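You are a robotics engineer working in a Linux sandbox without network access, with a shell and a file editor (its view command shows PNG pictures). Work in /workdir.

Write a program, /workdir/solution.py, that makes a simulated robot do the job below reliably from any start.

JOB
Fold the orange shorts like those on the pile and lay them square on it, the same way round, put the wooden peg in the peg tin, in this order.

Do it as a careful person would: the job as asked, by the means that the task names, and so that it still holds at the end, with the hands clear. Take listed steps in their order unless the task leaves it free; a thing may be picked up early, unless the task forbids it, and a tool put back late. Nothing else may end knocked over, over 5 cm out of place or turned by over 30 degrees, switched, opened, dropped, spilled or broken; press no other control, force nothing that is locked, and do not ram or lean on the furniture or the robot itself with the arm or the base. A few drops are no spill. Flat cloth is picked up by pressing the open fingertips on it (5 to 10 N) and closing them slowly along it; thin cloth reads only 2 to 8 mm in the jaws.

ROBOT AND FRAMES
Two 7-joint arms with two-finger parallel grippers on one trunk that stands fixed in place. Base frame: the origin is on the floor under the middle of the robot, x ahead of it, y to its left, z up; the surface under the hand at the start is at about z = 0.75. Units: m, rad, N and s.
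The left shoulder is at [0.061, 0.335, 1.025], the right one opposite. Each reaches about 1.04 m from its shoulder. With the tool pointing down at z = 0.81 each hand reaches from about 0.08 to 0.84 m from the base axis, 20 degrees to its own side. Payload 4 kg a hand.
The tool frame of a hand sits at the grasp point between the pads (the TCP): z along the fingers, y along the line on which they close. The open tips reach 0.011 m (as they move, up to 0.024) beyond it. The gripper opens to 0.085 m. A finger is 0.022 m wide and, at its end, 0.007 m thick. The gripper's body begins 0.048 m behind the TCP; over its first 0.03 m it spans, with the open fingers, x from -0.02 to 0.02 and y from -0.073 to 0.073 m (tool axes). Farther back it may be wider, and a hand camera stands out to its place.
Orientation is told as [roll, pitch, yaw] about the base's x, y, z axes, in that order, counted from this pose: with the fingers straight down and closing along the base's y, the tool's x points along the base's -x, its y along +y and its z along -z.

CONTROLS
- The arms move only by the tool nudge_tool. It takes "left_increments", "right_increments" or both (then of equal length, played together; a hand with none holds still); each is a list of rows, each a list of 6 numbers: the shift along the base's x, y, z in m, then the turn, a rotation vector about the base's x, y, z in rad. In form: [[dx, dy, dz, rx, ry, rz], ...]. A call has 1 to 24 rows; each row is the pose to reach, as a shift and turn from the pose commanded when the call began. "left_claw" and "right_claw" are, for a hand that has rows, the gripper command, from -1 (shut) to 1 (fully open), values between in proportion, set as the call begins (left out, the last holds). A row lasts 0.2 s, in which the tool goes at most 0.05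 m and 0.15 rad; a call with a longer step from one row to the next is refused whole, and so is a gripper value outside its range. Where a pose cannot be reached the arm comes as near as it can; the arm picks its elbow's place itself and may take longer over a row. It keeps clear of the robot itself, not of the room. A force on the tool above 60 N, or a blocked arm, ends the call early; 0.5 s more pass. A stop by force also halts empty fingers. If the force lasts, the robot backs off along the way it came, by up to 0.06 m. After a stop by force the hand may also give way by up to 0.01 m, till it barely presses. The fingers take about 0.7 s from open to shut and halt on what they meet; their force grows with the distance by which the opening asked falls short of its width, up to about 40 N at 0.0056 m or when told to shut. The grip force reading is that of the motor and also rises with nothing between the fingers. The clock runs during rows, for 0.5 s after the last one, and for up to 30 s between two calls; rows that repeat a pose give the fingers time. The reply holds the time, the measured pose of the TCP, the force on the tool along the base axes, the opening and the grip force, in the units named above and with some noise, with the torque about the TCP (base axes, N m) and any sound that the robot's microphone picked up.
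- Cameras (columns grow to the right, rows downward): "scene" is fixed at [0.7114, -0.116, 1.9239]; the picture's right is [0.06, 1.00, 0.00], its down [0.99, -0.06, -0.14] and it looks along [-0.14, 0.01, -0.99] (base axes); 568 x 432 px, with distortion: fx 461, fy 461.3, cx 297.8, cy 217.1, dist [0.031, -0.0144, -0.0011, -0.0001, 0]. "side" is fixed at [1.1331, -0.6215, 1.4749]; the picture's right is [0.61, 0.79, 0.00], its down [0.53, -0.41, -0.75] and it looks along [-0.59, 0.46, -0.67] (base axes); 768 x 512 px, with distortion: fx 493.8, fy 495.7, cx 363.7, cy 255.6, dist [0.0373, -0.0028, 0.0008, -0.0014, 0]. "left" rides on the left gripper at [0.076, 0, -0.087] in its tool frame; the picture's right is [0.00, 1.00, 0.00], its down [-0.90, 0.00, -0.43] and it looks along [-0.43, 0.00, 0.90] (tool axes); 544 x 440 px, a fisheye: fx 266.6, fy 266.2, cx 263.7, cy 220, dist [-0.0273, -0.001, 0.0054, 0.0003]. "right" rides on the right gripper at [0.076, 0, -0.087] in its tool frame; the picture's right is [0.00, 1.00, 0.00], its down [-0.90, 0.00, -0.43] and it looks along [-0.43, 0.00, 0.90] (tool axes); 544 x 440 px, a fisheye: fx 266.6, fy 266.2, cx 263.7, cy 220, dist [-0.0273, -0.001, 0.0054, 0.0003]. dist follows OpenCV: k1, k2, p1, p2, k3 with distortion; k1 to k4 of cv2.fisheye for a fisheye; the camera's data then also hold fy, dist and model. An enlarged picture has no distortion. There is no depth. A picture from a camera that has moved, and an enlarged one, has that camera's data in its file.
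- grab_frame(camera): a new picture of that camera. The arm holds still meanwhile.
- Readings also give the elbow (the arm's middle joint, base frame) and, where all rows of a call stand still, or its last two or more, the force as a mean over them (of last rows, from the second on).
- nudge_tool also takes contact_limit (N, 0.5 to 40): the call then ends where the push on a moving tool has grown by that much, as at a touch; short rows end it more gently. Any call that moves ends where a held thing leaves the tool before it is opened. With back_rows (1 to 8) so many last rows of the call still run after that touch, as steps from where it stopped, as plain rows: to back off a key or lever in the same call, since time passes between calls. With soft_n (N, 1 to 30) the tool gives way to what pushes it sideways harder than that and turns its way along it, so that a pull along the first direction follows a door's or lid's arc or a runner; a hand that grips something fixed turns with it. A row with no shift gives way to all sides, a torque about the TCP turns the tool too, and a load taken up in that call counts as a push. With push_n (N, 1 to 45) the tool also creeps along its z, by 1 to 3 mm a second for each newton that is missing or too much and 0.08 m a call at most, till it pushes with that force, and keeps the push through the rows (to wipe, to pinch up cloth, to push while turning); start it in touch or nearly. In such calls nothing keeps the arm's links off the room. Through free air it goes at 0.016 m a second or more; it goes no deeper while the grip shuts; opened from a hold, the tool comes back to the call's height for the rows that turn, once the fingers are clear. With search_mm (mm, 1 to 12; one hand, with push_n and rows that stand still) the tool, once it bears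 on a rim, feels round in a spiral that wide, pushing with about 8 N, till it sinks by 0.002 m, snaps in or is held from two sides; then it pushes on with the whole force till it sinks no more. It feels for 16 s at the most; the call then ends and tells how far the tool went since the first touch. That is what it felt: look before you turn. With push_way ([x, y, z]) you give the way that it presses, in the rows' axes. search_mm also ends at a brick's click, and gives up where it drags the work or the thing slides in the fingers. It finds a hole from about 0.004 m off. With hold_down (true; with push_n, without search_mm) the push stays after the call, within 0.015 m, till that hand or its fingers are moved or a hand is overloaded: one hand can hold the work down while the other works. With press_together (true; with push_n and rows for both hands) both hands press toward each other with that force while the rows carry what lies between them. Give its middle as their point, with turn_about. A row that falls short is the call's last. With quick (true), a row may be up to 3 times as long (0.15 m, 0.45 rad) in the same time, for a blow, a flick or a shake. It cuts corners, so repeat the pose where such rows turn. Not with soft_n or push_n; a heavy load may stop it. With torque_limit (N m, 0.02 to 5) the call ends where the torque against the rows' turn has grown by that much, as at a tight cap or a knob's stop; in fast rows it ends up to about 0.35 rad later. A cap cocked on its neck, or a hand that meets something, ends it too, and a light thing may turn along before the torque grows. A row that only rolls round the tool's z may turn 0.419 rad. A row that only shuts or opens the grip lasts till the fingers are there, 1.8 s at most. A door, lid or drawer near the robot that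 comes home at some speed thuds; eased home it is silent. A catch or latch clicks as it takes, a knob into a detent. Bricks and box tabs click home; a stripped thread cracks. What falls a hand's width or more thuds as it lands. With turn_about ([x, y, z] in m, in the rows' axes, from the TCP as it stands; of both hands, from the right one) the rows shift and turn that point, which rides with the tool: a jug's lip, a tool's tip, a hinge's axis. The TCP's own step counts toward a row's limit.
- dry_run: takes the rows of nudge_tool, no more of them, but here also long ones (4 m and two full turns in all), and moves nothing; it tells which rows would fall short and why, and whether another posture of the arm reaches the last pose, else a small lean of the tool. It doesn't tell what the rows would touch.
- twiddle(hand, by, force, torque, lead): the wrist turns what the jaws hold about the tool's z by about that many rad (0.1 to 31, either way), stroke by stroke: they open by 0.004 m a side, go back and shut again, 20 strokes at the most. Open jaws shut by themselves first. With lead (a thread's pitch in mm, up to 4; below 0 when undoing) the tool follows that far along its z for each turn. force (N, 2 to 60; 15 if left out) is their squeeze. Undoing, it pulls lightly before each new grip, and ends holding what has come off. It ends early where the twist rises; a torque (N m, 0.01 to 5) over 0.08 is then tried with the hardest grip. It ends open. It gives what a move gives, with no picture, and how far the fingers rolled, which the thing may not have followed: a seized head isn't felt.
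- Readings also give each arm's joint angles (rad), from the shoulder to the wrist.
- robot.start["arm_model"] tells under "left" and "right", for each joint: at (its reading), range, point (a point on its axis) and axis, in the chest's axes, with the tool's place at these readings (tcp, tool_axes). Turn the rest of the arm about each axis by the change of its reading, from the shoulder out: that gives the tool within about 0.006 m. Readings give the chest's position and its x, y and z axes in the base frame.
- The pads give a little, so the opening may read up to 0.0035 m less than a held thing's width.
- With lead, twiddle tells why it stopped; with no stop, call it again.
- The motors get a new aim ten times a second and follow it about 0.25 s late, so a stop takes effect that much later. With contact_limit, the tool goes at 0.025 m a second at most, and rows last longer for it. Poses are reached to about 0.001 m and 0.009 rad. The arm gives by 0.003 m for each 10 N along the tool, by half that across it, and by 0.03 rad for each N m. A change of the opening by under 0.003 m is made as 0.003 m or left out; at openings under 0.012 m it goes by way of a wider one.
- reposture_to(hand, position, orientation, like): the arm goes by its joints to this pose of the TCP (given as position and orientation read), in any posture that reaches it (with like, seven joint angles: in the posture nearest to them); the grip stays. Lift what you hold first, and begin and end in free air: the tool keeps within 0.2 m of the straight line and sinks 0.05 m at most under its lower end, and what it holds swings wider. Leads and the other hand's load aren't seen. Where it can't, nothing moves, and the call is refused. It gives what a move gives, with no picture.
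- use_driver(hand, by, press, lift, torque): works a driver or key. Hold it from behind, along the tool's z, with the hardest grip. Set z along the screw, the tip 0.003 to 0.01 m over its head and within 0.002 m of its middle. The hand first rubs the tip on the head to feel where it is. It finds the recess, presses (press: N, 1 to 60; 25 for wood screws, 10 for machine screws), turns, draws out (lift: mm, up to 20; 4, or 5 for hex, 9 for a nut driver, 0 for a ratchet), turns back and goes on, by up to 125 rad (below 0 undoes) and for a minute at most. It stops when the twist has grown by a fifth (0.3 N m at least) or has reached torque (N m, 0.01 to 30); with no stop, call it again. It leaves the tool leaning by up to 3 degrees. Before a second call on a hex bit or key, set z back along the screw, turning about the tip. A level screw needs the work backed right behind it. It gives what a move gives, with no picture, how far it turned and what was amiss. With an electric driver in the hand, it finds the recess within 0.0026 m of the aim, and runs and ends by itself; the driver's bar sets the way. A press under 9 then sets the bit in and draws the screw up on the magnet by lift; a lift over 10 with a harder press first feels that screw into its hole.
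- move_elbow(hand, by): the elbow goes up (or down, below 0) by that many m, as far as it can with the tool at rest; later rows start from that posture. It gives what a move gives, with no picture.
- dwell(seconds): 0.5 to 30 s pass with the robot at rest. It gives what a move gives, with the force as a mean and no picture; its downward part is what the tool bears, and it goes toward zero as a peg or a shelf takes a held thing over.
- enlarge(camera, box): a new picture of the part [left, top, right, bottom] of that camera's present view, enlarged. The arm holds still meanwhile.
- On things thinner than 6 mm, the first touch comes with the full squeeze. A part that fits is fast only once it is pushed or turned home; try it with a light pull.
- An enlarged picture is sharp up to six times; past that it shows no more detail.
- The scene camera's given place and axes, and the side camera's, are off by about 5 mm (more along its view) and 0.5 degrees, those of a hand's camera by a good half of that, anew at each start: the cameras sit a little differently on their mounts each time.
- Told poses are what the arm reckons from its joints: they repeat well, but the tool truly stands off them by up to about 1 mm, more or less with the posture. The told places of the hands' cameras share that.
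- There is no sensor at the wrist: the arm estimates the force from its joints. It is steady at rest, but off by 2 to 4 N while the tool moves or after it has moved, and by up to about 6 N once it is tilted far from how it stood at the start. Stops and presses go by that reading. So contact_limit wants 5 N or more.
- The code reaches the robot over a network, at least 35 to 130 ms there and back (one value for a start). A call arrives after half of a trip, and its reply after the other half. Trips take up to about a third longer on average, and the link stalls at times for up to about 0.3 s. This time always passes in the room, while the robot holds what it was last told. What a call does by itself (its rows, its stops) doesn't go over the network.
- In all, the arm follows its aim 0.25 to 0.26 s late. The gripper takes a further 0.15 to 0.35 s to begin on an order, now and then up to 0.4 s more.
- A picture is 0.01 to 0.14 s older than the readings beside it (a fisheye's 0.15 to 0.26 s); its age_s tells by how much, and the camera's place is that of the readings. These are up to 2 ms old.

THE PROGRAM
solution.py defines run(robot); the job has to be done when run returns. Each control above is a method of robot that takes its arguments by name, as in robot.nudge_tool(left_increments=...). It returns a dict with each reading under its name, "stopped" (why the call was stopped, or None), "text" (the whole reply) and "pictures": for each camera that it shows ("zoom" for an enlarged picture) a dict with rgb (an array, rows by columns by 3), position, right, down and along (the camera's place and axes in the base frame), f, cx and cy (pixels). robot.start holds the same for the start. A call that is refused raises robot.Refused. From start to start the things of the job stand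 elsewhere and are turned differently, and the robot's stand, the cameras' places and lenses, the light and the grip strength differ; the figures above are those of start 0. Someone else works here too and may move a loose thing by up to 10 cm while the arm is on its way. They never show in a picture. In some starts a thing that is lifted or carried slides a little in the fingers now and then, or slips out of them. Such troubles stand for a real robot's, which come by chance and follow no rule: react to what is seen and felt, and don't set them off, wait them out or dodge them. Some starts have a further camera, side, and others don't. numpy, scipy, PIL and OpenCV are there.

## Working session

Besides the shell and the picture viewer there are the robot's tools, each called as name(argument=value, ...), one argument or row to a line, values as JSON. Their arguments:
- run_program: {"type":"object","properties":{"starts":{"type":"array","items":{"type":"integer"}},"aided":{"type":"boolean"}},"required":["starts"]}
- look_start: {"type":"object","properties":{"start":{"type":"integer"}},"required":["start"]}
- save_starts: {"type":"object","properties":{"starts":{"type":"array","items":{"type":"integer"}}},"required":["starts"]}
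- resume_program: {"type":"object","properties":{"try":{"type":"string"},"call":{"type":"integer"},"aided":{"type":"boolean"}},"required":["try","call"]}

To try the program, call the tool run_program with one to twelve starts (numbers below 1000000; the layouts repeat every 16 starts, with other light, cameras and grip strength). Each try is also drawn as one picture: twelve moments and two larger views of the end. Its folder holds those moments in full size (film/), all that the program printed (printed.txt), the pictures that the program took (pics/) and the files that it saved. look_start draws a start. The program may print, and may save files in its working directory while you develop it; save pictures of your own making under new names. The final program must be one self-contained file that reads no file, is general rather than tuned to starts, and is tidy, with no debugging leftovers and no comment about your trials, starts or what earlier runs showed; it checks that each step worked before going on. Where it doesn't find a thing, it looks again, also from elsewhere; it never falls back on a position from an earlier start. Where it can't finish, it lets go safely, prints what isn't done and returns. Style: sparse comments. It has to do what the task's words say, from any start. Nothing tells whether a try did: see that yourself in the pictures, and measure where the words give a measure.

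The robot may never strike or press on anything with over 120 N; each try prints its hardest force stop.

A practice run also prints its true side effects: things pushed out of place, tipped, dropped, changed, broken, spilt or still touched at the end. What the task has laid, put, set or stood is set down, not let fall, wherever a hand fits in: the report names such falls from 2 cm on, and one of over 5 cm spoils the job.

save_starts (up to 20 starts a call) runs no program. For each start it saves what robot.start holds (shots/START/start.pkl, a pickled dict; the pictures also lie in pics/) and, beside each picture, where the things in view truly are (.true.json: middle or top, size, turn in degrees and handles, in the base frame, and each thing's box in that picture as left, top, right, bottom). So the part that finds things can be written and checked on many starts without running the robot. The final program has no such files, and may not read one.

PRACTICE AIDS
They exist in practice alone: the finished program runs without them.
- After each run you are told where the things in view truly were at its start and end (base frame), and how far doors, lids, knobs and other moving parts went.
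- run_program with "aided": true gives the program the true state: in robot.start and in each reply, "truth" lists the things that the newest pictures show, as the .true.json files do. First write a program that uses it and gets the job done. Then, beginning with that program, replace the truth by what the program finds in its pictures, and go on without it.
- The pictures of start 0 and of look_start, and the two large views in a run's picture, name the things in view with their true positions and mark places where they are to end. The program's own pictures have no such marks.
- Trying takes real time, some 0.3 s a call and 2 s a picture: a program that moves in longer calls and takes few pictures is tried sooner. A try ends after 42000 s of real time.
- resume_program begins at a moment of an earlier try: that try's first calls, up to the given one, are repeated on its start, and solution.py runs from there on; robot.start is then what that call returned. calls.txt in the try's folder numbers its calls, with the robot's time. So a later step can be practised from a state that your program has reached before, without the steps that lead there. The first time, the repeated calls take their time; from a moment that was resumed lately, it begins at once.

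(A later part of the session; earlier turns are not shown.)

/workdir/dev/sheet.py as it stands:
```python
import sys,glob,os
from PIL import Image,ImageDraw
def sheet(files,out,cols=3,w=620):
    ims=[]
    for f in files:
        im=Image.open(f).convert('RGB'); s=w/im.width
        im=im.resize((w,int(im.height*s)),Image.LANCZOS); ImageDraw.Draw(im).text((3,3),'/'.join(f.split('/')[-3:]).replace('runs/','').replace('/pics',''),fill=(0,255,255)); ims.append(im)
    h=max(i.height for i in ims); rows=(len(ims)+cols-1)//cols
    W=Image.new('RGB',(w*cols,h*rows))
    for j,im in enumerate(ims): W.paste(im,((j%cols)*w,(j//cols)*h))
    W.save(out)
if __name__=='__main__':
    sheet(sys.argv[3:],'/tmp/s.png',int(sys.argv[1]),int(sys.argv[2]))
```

```bash
cd /workdir; ls runs; for r in runs/006*; do cut -c1-260 $r/printed.txt; done
```

```text
002_start9
003_start0
004_start0
005_start6
006_start2
006_start4
006_start9
repose 0.40 [-0.33  0.2  -0.2   1.3   0.04  1.64  0.14] [-0.293, 0.204, -0.147, 1.297, 0.026, 1.642, 0.157] real 7.0 clock 7.8 l [0.4502, 0.3996, 1.1501] w85.1 F[0.4, -2.4, -0.1] r [0.4633, -0.2836, 1.0959] w85.1 F[-0.7, -0.2, 0.3] []
repose 0.42 [ 0.9   0.13  0.64  1.13  0.    1.62 -0.28] [0.831, 0.11, 0.545, 1.141, 0.028, 1.618, -0.29] real 7.7 clock 16.7 l [0.4501, 0.3998, 1.15] w85.1 F[0.3, -0.9, 1.4] r [0.4702, -0.1999, 1.2496] w85.1 F[-2.0, 0.1, 0.9] []
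TRUTH [[0.79, -0.455, 0.751], [0.785, -0.362, 0.751], [0.8, -0.349, 0.794], [0.818, -0.476, 0.76]] neck [0.766, -0.349, 0.801] open 0.22 top 0.838
nudge 12 real 2.5 clock 19.9 l [0.45, 0.3998, 1.1501] w85.1 F[0.6, -1.3, 0.2] r [0.7423, -0.43, 0.9008] w85.1 F[-1.5, -0.1, 3.4] []
nudge 2 real 9.4 clock 21.4 l [0.45, 0.3999, 1.15] w85.1 F[0.6, -2.0, 0.5] r [0.7425, -0.4299, 0.814] w70.4 F[-1.7, -1.1, 1.5] []
nudge 2 real 14.8 clock 22.3 l [0.4498, 0.4, 1.15] w85.1 F[0.6, -2.0, 0.5] r [0.7432, -0.4291, 0.7895] w70.7 F[-3.0, -1.0, 8.5] []
nudge 2 real 16.9 clock 23.3 l [0.4499, 0.3999, 1.15] w85.1 F[0.7, -2.0, 0.4] r [0.7433, -0.4293, 0.79] w70.7 F[-4.1, -0.1, 8.4] []
nudge 4 real 68.5 clock 27.3 l [0.4499, 0.3999, 1.15] w85.1 F[0.6, -2.0, -0.2] r [0.7432, -0.4299, 0.8002] w7.7 F[0.0, 0.7, 5.0] []
nudge 23 real 67.3 clock 32.5 l [0.45, 0.4, 1.15] w85.1 F[0.0, -1.1, 0.1] r [0.5493, -0.0504, 1.4963] w6.4 F[-2.4, 2.4, -2.6] []
TRUTH [[0.602, -0.093, 1.081], [0.62, -0.087, 1.139], [0.64, -0.046, 1.417], [0.63, 0.017, 1.407]] neck [0.596, 0.001, 1.471] open 0.12 top 1.512
nudge 15 real 41.3 clock 36.4 l [0.45, 0.3999, 1.1501] w85.1 F[0.3, -1.5, 1.3] r [0.5499, -0.4104, 1.0799] w6.1 F[-0.8, 0.9, -1.2] []
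nudge 12 real 38.7 clock 39.3 l [0.5506, 0.1006, 0.9997] w85.1 F[0.5, -1.2, 1.6] r [0.5498, -0.41, 1.0803] w6.1 F[-1.2, 0.5, -1.1] []
TRUTH [[0.57, -0.274, 0.751], [0.603, -0.323, 0.752], [0.612, -0.404, 0.966], [0.606, -0.36, 0.944]] neck [0.575, -0.381, 1.017] open 0.13 top 1.084
tip [ 0.57859375 -0.27085938] [-0.37099232 -0.92863594]
nudge 10 real 34.8 clock 42.4 l [0.564, -0.1866, 0.86] w50.4 F[0.1, -0.7, 1.0] r [0.5499, -0.4101, 1.0802] w6.1 F[-0.6, 0.7, -1.4] ['left hand out of reach, approached as far as the arm can: row 8 (row 8: joint 4 at its end (1 is at the shoulder); short by 0.0
nudge 7 real 15.7 clock 43.6 l [0.563, -0.1933, 0.854] w50.4 F[0.0, -1.3, 1.1] r [0.5498, -0.4101, 1.0803] w6.1 F[-0.7, 0.7, -1.4] ['left hand out of reach, approached as far as the arm can: row 1 (row 1: joint 4 at its end (1 is at the shoulder); short by 0.0
nudge 2 real 13.2 clock 44.7 l [0.5628, -0.1926, 0.8504] w50.4 F[0.2, -1.9, 1.2] r [0.5498, -0.4101, 1.0803] w6.1 F[-0.6, 0.7, -1.4] []
nudge 4 real 27.9 clock 46.9 l [0.563, -0.1926, 0.8456] w0.0 F[0.0, -1.9, 2.0] r [0.5498, -0.4101, 1.0803] w6.1 F[-0.6, 0.7, -1.5] []
TRUTH [[0.57, -0.274, 0.751], [0.603, -0.323, 0.752], [0.612, -0.404, 0.966], [0.606, -0.359, 0.944]] neck [0.575, -0.381, 1.017] open 0.13 top 1.084
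nudge 18 real 60.6 clock 51.4 l [0.5497, -0.05, 1.5205] w0.0 F[-1.5, -2.8, -0.2] r [0.5499, -0.2493, 1.0995] w6.1 F[-0.5, 2.3, -2.4] []
nudge 12 real 32.0 clock 55.6 l [0.55, -0.0502, 1.5197] w0.0 F[-1.2, -2.3, -0.2] r [0.4999, -0.4503, 1.1501] w84.8 F[-1.7, -0.2, 1.2] []
TRUTH [[0.573, -0.277, 0.751], [0.587, -0.317, 0.758], [0.59, -0.189, 0.768], [0.639, -0.172, 0.752]] neck [0.537, -0.159, 0.76] open 0.18 top 0.868
nudge 15 real 4.5 clock 59.3 l [0.5493, 0.3107, 1.0797] w0.0 F[0.1, -2.3, 0.2] r [0.4999, -0.4502, 1.1501] w84.8 F[-1.2, 2.1, 1.7] []
nudge 12 real 3.5 clock 62.3 l [0.5497, 0.3102, 1.0798] w0.0 F[-0.2, -2.0, 0.0] r [0.5502, -0.2002, 1.0] w84.8 F[-0.1, -1.0, 1.1] []
TRUTH [[0.573, -0.277, 0.751], [0.587, -0.317, 0.758], [0.59, -0.189, 0.768], [0.639, -0.172, 0.752]] neck [0.537, -0.159, 0.76] open 0.18 top 0.868
tip [ 0.58907143 -0.39442857] [0.03662484 0.99932909]
nudge 6 real 7.9 clock 64.2 l [0.5495, 0.3103, 1.0799] w0.0 F[-0.3, -1.7, 0.0] r [0.5906, -0.3731, 0.8104] w49.9 F[-0.8, 0.1, 0.5] []
nudge 2 real 10.0 clock 65.2 l [0.5496, 0.3102, 1.0798] w0.0 F[-0.3, -1.5, -0.1] r [0.5919, -0.372, 0.781] w50.4 F[2.5, 0.0, 5.9] []
nudge 2 real 11.4 clock 66.2 l [0.5496, 0.3103, 1.0798] w0.0 F[-0.4, -1.5, -0.2] r [0.5909, -0.372, 0.7802] w50.9 F[2.2, 0.4, 4.9] []
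nudge 4 real 78.3 clock 72.3 l [0.5495, 0.3103, 1.0799] w0.0 F[-0.2, -1.7, -0.1] r [0.5897, -0.3721, 0.7783] w4.0 F[-3.9, 2.5, 6.0] []
TRUTH [[0.573, -0.277, 0.751], [0.587, -0.317, 0.757], [0.59, -0.189, 0.768], [0.639, -0.173, 0.752]] neck [0.537, -0.159, 0.76] open 0.18 top 0.867
nudge 16 real 41.6 clock 76.3 l [0.6005, 0.2391, 1.3498] w0.0 F[-0.4, -0.7, -1.0] r [0.5999, -0.3402, 1.3477] w2.4 F[-0.9, 0.3, -2.3] []
TRUTH [[0.656, -0.404, 1.196], [0.575, -0.383, 0.758], [0.62, -0.258, 0.802], [0.669, -0.266, 1.046]] neck [0.67, -0.349, 0.952] open 0.12 top 1.338
nudge 2 real 24.5 clock 80.3 l [0.5996, 0.3207, 1.3504] w0.0 F[-1.1, -1.7, -1.7] r [0.6002, -0.4196, 1.3493] w2.4 F[-1.3, 1.9, -1.2] []
TRUTH [[0.65, -0.49, 1.199], [0.571, -0.472, 0.76], [0.631, -0.352, 0.802], [0.664, -0.36, 1.043]] neck [0.668, -0.443, 0.955] open 0.11 top 1.34
nudge 20 real 46.6 clock 85.2 l [0.4497, 0.3101, 0.7999] w0.0 F[0.5, -0.7, -0.5] r [0.4586, -0.4096, 0.8118] w2.4 F[10.5, -0.4, 23.4] []
nudge 13 real 40.8 clock 91.7 l [0.4511, 0.3113, 1.1994] w85.1 F[0.1, -0.4, 0.5] r [0.4406, -0.4094, 1.1881] w85.1 F[-1.8, 1.8, 1.6] []
TRUTH [[0.572, -0.475, 0.776], [0.57, -0.475, 0.753], [0.75, -0.338, 0.751], [0.717, -0.312, 0.798]] neck [0.807, -0.392, 0.78] open 0.24 top 0.828
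TRUTH [[0.572, -0.475, 0.776], [0.57, -0.475, 0.753], [0.75, -0.338, 0.751], [0.717, -0.312, 0.798]] neck [0.807, -0.392, 0.78] open 0.24 top 0.828
total real 747.5133879184723
repose 0.40 [-0.33  0.2  -0.2   1.3   0.04  1.64  0.14] [-0.3, 0.206, -0.155, 1.295, 0.03, 1.644, 0.15] real 6.8 clock 8.0 l [0.4501, 0.4002, 1.1498] w85.1 F[-0.1, 0.7, 0.6] r [0.3761, 0.0081, 1.0908] w85.1 F[-0.1, -0.1, 0.1] []
repose 0.42 [ 0.9   0.13  0.64  1.13  0.    1.62 -0.28] [0.829, 0.112, 0.536, 1.14, 0.037, 1.62, -0.293] real 6.8 clock 16.4 l [0.4502, 0.4002, 1.1498] w85.1 F[0.1, 0.2, 0.7] r [0.4702, -0.1995, 1.25] w85.1 F[-0.8, 1.3, 0.2] []
TRUTH [[0.592, 0.006, 0.751], [0.575, 0.135, 0.751], [0.457, 0.147, 0.752], [0.441, -0.004, 0.753]] neck [0.512, 0.103, 0.752] open 0.18 top 0.859
nudge 10 real 2.2 clock 19.1 l [0.4501, 0.4002, 1.1498] w85.1 F[-0.4, 0.7, 0.8] r [0.5479, 0.0496, 0.8999] w85.1 F[-0.8, 0.3, 0.8] []
nudge 2 real 5.8 clock 20.1 l [0.4501, 0.4002, 1.1498] w85.1 F[-0.1, 1.3, 0.7] r [0.5478, 0.0501, 0.8166] w70.3 F[0.9, -0.3, 1.9] []
nudge 2 real 15.9 clock 21.3 l [0.4501, 0.4002, 1.1499] w85.1 F[0.1, 1.1, 0.4] r [0.5498, 0.0495, 0.7883] w71.7 F[1.2, -0.9, 10.1] []
nudge 2 real 15.5 clock 22.3 l [0.4501, 0.4002, 1.1498] w85.1 F[0.0, 1.0, 0.5] r [0.549, 0.0496, 0.7893] w71.7 F[1.7, -1.3, 8.1] []
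nudge 4 real 64.2 clock 25.5 l [0.4499, 0.4004, 1.1499] w85.1 F[0.1, 1.2, 0.6] r [0.5463, 0.0523, 0.7957] w13.3 F[-1.5, 2.2, 7.3] []
nudge 20 real 69.3 clock 30.1 l [0.45, 0.4003, 1.1498] w85.1 F[0.2, 0.5, 0.5] r [0.5504, -0.0521, 1.4968] w11.9 F[-0.5, 1.6, -2.2] []
TRUTH [[0.577, -0.022, 1.033], [0.669, -0.062, 1.462], [0.67, 0.0, 1.422], [0.654, -0.069, 1.362]] neck [0.624, -0.022, 1.465] open 0.1 top 1.56
nudge 15 real 49.8 clock 34.0 l [0.45, 0.4002, 1.1499] w85.1 F[0.0, 0.2, 0.8] r [0.5497, -0.4108, 1.0794] w11.9 F[-0.7, 2.4, -0.3] []
nudge 12 real 47.8 clock 37.1 l [0.5494, 0.0991, 0.9998] w85.1 F[-0.3, 0.7, 0.7] r [0.5499, -0.4103, 1.0799] w11.9 F[-1.7, 1.2, -1.0] []
TRUTH [[0.535, -0.248, 0.784], [0.656, -0.43, 0.98], [0.608, -0.399, 0.938], [0.593, -0.443, 0.907]] neck [0.594, -0.409, 1.004] open 0.15 top 1.112
tip [ 0.516125 -0.28775 ] [-0.01171756 -0.99993135]
nudge 11 real 53.8 clock 40.7 l [0.5215, -0.2293, 0.8474] w50.4 F[0.6, 1.2, 0.4] r [0.55, -0.4103, 1.0797] w11.9 F[-0.5, 0.7, -1.3] ['left hand out of reach, approached as far as the arm can: row 9 (row 9: joint 4 at its end (1 is at the shoulder); short by 0.
nudge 6 real 17.5 clock 41.9 l [0.5205, -0.2338, 0.8405] w50.4 F[-0.3, 0.7, 1.4] r [0.5499, -0.4103, 1.0797] w11.9 F[-0.5, 0.8, -1.2] ['left hand out of reach, approached as far as the arm can: row 1 (row 1: joint 4 at its end (1 is at the shoulder); short by 
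nudge 2 real 15.2 clock 42.9 l [0.5204, -0.234, 0.8369] w50.4 F[0.0, -0.7, 1.2] r [0.55, -0.4103, 1.0797] w11.9 F[-0.4, 0.8, -1.2] []
nudge 4 real 34.6 clock 44.9 l [0.5207, -0.2341, 0.828] w0.0 F[-0.3, 1.1, 0.3] r [0.5499, -0.4103, 1.0797] w11.9 F[-0.5, 0.8, -1.4] []
TRUTH [[0.536, -0.248, 0.784], [0.656, -0.43, 0.98], [0.608, -0.398, 0.938], [0.593, -0.443, 0.907]] neck [0.594, -0.408, 1.004] open 0.15 top 1.112
nudge 20 real 83.1 clock 49.9 l [0.5502, -0.0501, 1.5193] w0.0 F[-0.6, -2.8, 0.2] r [0.55, -0.2498, 1.0991] w11.9 F[0.2, -0.8, -0.6] []
nudge 12 real 33.4 clock 53.9 l [0.5499, -0.0502, 1.5202] w0.0 F[-0.2, -1.8, 2.3] r [0.5002, -0.4507, 1.1508] w85.1 F[0.1, -0.1, -0.4] []
TRUTH [[0.536, -0.249, 0.784], [0.688, -0.186, 0.772], [0.643, -0.179, 0.783], [0.611, -0.256, 0.784]] neck [0.614, -0.234, 0.784] open 0.2 top 0.862
nudge 15 real 4.4 clock 57.6 l [0.5499, 0.3105, 1.0793] w0.0 F[0.4, -1.0, 1.3] r [0.5001, -0.4507, 1.1508] w85.1 F[0.1, 0.3, -0.7] []
nudge 12 real 3.5 clock 60.6 l [0.5503, 0.3099, 1.0799] w0.0 F[0.6, -0.4, 1.6] r [0.55, -0.1991, 0.9995] w85.1 F[-0.3, -0.7, 0.5] []
TRUTH [[0.536, -0.249, 0.784], [0.688, -0.186, 0.772], [0.643, -0.179, 0.783], [0.611, -0.256, 0.784]] neck [0.614, -0.234, 0.784] open 0.2 top 0.862
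tip [ 0.53671875 -0.41648438] [0.09830066 0.99515676]
nudge 7 real 12.1 clock 62.9 l [0.5499, 0.31, 1.0803] w0.0 F[0.9, 0.6, -0.1] r [0.5389, -0.3958, 0.8104] w50.4 F[-0.7, -0.4, 1.0] []
nudge 2 real 24.4 clock 64.8 l [0.5487, 0.3107, 1.0804] w0.0 F[1.1, 0.8, -0.3] r [0.5408, -0.3958, 0.8042] w52.8 F[-7.7, 1.3, 51.4] []
nudge 2 real 21.9 clock 66.5 l [0.5496, 0.3102, 1.0799] w0.0 F[1.0, 0.7, 0.2] r [0.5406, -0.3951, 0.8053] w48.6 F[0.8, -0.7, 11.7] []
nudge 4 real 35.2 clock 68.9 l [0.5497, 0.31, 1.0799] w0.0 F[0.8, 0.6, -0.1] r [0.5383, -0.3938, 0.8089] w7.7 F[-0.9, 0.4, 6.5] []
TRUTH [[0.536, -0.249, 0.784], [0.688, -0.186, 0.772], [0.643, -0.179, 0.783], [0.611, -0.256, 0.783]] neck [0.614, -0.234, 0.783] open 0.2 top 0.861
nudge 16 real 47.4 clock 72.8 l [0.6004, 0.2398, 1.3504] w0.0 F[-0.1, -1.9, 1.6] r [0.5998, -0.3406, 1.3479] w4.9 F[-0.7, 1.4, -2.2] []
TRUTH [[0.665, -0.307, 1.144], [0.506, -0.364, 0.869], [0.564, -0.418, 0.88], [0.629, -0.403, 0.933]] neck [0.562, -0.299, 0.954] open 0.1 top 1.359
nudge 2 real 31.9 clock 76.8 l [0.6, 0.3207, 1.3495] w0.0 F[0.7, -1.9, 0.9] r [0.6003, -0.4192, 1.3496] w4.9 F[-0.8, 1.5, -1.4] []
TRUTH [[0.679, -0.388, 1.153], [0.536, -0.387, 0.869], [0.559, -0.461, 0.877], [0.62, -0.479, 0.934]] neck [0.603, -0.355, 0.959] open 0.09 top 1.361
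nudge 20 real 68.0 clock 82.5 l [0.451, 0.3099, 0.8008] w0.0 F[-0.1, 0.8, 1.0] r [0.4633, -0.4096, 0.8157] w4.9 F[14.0, 0.8, 29.8] []
nudge 13 real 62.1 clock 88.4 l [0.4492, 0.3108, 1.2] w85.1 F[-0.2, 0.2, -1.1] r [0.4371, -0.4087, 1.1846] w84.7 F[-0.1, -0.9, -0.1] []
TRUTH [[0.579, -0.328, 0.81], [0.711, -0.37, 0.751], [0.725, -0.476, 0.751], [0.804, -0.465, 0.777]] neck [0.767, -0.354, 0.781] open 0.23 top 0.837
TRUTH [[0.579, -0.328, 0.81], [0.711, -0.37, 0.751], [0.725, -0.476, 0.751], [0.804, -0.465, 0.777]] neck [0.767, -0.354, 0.781] open 0.23 top 0.837
total real 855.8950250148773
repose 0.40 [-0.33  0.2  -0.2   1.3   0.04  1.64  0.14] [-0.286, 0.201, -0.143, 1.3, 0.031, 1.639, 0.152] real 6.7 clock 7.8 l [0.4499, 0.3993, 1.1503] w85.3 F[-0.6, 1.8, -0.6] r [0.3752, -0.0252, 1.0397] w85.3 F[-0.1, 0.2, 0.9] []
repose 0.42 [ 0.9   0.13  0.64  1.13  0.    1.62 -0.28] [0.85, 0.113, 0.567, 1.138, 0.024, 1.621, -0.288] real 6.8 clock 16.1 l [0.4499, 0.3995, 1.1503] w85.3 F[0.0, 1.3, -0.5] r [0.4706, -0.1999, 1.25] w85.3 F[1.5, -1.2, 0.4] []
TRUTH [[0.418, 0.024, 0.751], [0.435, -0.105, 0.751], [0.553, -0.117, 0.752], [0.569, 0.034, 0.753]] neck [0.498, -0.074, 0.752] open 0.18 top 0.859
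nudge 9 real 2.0 clock 18.6 l [0.45, 0.3997, 1.1501] w85.3 F[-0.3, 1.5, -0.5] r [0.4672, -0.0022, 0.8992] w85.3 F[-0.3, -1.0, 0.6] []
nudge 2 real 11.0 clock 20.1 l [0.45, 0.3997, 1.1502] w85.3 F[-0.8, 1.1, -0.3] r [0.4673, -0.0032, 0.8164] w70.5 F[0.0, -0.6, 2.1] []
nudge 2 real 15.1 clock 21.0 l [0.4498, 0.3997, 1.1502] w85.3 F[-0.7, 0.9, -0.1] r [0.4675, -0.0005, 0.7894] w71.6 F[-2.9, 0.1, 12.6] []
nudge 2 real 15.7 clock 22.0 l [0.4499, 0.3997, 1.1502] w85.3 F[-0.7, 0.8, -0.3] r [0.4679, -0.0009, 0.7909] w71.3 F[-2.0, -0.9, 9.8] []
nudge 4 real 54.9 clock 24.9 l [0.45, 0.3997, 1.1502] w85.3 F[-0.8, 0.8, -0.4] r [0.4689, -0.0026, 0.8008] w17.7 F[2.5, -1.1, 6.7] []
nudge 18 real 69.5 clock 29.1 l [0.4501, 0.3997, 1.1502] w85.3 F[-0.2, 1.2, -0.7] r [0.5478, -0.0499, 1.4964] w13.6 F[3.4, -3.4, -1.9] []
TRUTH [[0.597, -0.021, 1.16], [0.563, -0.066, 1.326], [0.636, -0.073, 1.381], [0.683, -0.058, 1.401]] neck [0.593, -0.045, 1.424] open 0.09 top 1.558
nudge 15 real 44.8 clock 32.8 l [0.4501, 0.3997, 1.1502] w85.3 F[-0.4, 0.9, 1.7] r [0.5512, -0.4098, 1.0796] w13.6 F[1.9, 0.6, 0.0] []
nudge 12 real 49.0 clock 35.9 l [0.5503, 0.0999, 1.0003] w85.3 F[-0.4, 2.5, 1.1] r [0.5504, -0.41, 1.0797] w13.6 F[1.9, 0.1, -1.1] []
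TRUTH [[0.562, -0.338, 0.783], [0.499, -0.449, 0.915], [0.585, -0.452, 0.931], [0.632, -0.426, 0.92]] neck [0.553, -0.431, 0.986] open 0.11 top 1.112
tip [1.12061404 0.16162281] [-0.27851599 -0.96043159]
nudge 14 real 34.1 clock 38.3 l [0.7273, 0.1139, 0.939] w50.5 F[-0.8, 1.2, -0.4] r [0.5505, -0.4099, 1.0797] w13.6 F[1.9, -1.0, 0.0] ['left hand out of reach, approached as far as the arm can: row 5 (row 5: joint 4 at its end (1 is at the shoulder); short by 0
nudge 22 real 14.8 clock 39.3 l [0.7299, 0.1138, 0.9377] w50.5 F[-0.7, 0.3, 0.5] r [0.5504, -0.4098, 1.0797] w13.6 F[1.7, -0.9, -0.1] ['left hand out of reach, approached as far as the arm can: row 1 (row 1: joint 4 at its end (1 is at the shoulder); short by 
nudge 2 real 14.9 clock 40.3 l [0.7298, 0.1141, 0.9314] w50.5 F[-0.5, 2.0, -0.3] r [0.5505, -0.4098, 1.0797] w13.6 F[2.3, -0.5, -0.7] []
nudge 4 real 34.3 clock 42.4 l [0.7298, 0.1139, 0.9203] w0.0 F[-0.4, 1.1, 0.6] r [0.5504, -0.4099, 1.0797] w13.6 F[2.2, -0.4, -0.6] []
TRUTH [[0.562, -0.338, 0.783], [0.5, -0.447, 0.915], [0.585, -0.45, 0.93], [0.632, -0.423, 0.92]] neck [0.553, -0.43, 0.986] open 0.11 top 1.112
nudge 20 real 73.2 clock 47.1 l [0.5502, -0.0504, 1.5192] w0.0 F[-0.8, 3.4, -0.7] r [0.5503, -0.2495, 1.0999] w13.6 F[1.6, -0.9, -3.2] []
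nudge 12 real 26.2 clock 50.9 l [0.55, -0.0499, 1.5194] w0.0 F[0.0, 3.0, -0.4] r [0.5003, -0.4505, 1.1506] w85.3 F[0.1, 0.6, 0.8] []
TRUTH [[0.55, -0.274, 0.783], [0.467, -0.3, 0.783], [0.546, -0.329, 0.784], [0.622, -0.288, 0.768]] neck [0.547, -0.279, 0.789] open 0.18 top 0.845
nudge 15 real 5.0 clock 55.3 l [0.5505, 0.31, 1.0812] w0.0 F[0.2, 2.8, 1.5] r [0.4997, -0.4502, 1.1503] w85.3 F[0.0, -0.1, 1.4] []
nudge 12 real 3.6 clock 58.2 l [0.5504, 0.3098, 1.0813] w0.0 F[-0.3, 2.4, 2.0] r [0.5505, -0.1993, 0.9999] w85.3 F[0.0, -0.3, 1.1] []
TRUTH [[0.55, -0.274, 0.783], [0.467, -0.3, 0.783], [0.546, -0.329, 0.784], [0.622, -0.288, 0.768]] neck [0.547, -0.279, 0.789] open 0.18 top 0.845
tip [ 0.56194444 -0.36698413] [-0.30970393  0.95083304]
nudge 6 real 9.2 clock 60.1 l [0.5505, 0.3097, 1.0813] w0.0 F[0.0, 1.8, 1.6] r [0.5554, -0.3474, 0.8114] w50.5 F[1.3, 0.5, 4.9] []
nudge 2 real 15.8 clock 61.2 l [0.5494, 0.3101, 1.082] w0.0 F[-0.2, 2.1, 1.4] r [0.5591, -0.3469, 0.8032] w56.8 F[-6.7, 1.5, 51.0] []
nudge 2 real 25.9 clock 63.0 l [0.5501, 0.3099, 1.0813] w0.0 F[0.1, 2.3, 1.2] r [0.5555, -0.3479, 0.804] w52.5 F[-2.8, -1.8, 16.8] []
nudge 4 real 44.8 clock 65.8 l [0.5504, 0.3099, 1.0811] w0.0 F[0.0, 1.6, 1.2] r [0.5566, -0.3455, 0.8148] w6.7 F[2.3, 1.8, 6.4] []
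TRUTH [[0.55, -0.274, 0.783], [0.483, -0.328, 0.784], [0.544, -0.328, 0.783], [0.622, -0.288, 0.767]] neck [0.547, -0.28, 0.786] open 0.17 top 0.839
nudge 14 real 56.5 clock 70.1 l [0.6005, 0.2398, 1.349] w0.0 F[0.7, 4.0, 1.5] r [0.5976, -0.3407, 1.3473] w4.9 F[2.7, -0.1, -0.2] []
TRUTH [[0.594, -0.292, 0.784], [0.625, -0.385, 1.273], [0.5, -0.328, 1.051], [0.702, -0.394, 0.797]] neck [0.577, -0.387, 0.932] open 0.12 top 1.365
nudge 2 real 46.0 clock 74.0 l [0.5991, 0.3203, 1.3504] w0.0 F[1.1, 5.1, 0.2] r [0.6003, -0.4202, 1.35] w4.9 F[3.0, 0.4, -0.3] []
TRUTH [[0.594, -0.288, 0.784], [0.629, -0.464, 1.275], [0.504, -0.418, 1.053], [0.692, -0.469, 0.797]] neck [0.577, -0.487, 0.937] open 0.13 top 1.367
nudge 20 real 54.9 clock 78.9 l [0.45, 0.3101, 0.7996] w0.0 F[-0.9, 1.1, -1.2] r [0.4618, -0.4103, 0.8146] w5.2 F[14.1, -1.2, 27.4] []
nudge 13 real 41.5 clock 82.4 l [0.4505, 0.3101, 0.7999] w85.3 F[0.5, 0.8, -0.8] r [0.4626, -0.4107, 0.8185] w84.7 F[0.1, 0.6, 1.1] ["right hand out of reach, approached as far as the arm can: row 1 (row 1: the arm can't take that pose from this posture; short
TRUTH [[0.591, -0.286, 0.784], [0.459, -0.491, 0.791], [0.693, -0.444, 0.765], [0.748, -0.469, 0.752]] neck [0.79, -0.491, 0.76] open 0.29 top 0.834
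TRUTH [[0.591, -0.286, 0.784], [0.459, -0.491, 0.791], [0.693, -0.444, 0.765], [0.748, -0.469, 0.752]] neck [0.79, -0.491, 0.76] open 0.29 top 0.834
total real 798.0922496318817
```

```bash
cd /workdir; python3 dev/sheet.py 3 600 $(ls runs/006_start[249]/pics/*side.png | grep -v 000_ | awk 'NR%4==1||NR%4==3'); python3 - <<'EOF'
import sys; sys.path.insert(0,'/workdir/dev')
from sheet import sheet
sheet(['runs/006_start2/v0.png','runs/006_start9/v0.png','runs/006_start9/v1.png','runs/006_start2/v9left.png'],'/tmp/s2.png',2,720)
EOF
```

```text
(no output)
```

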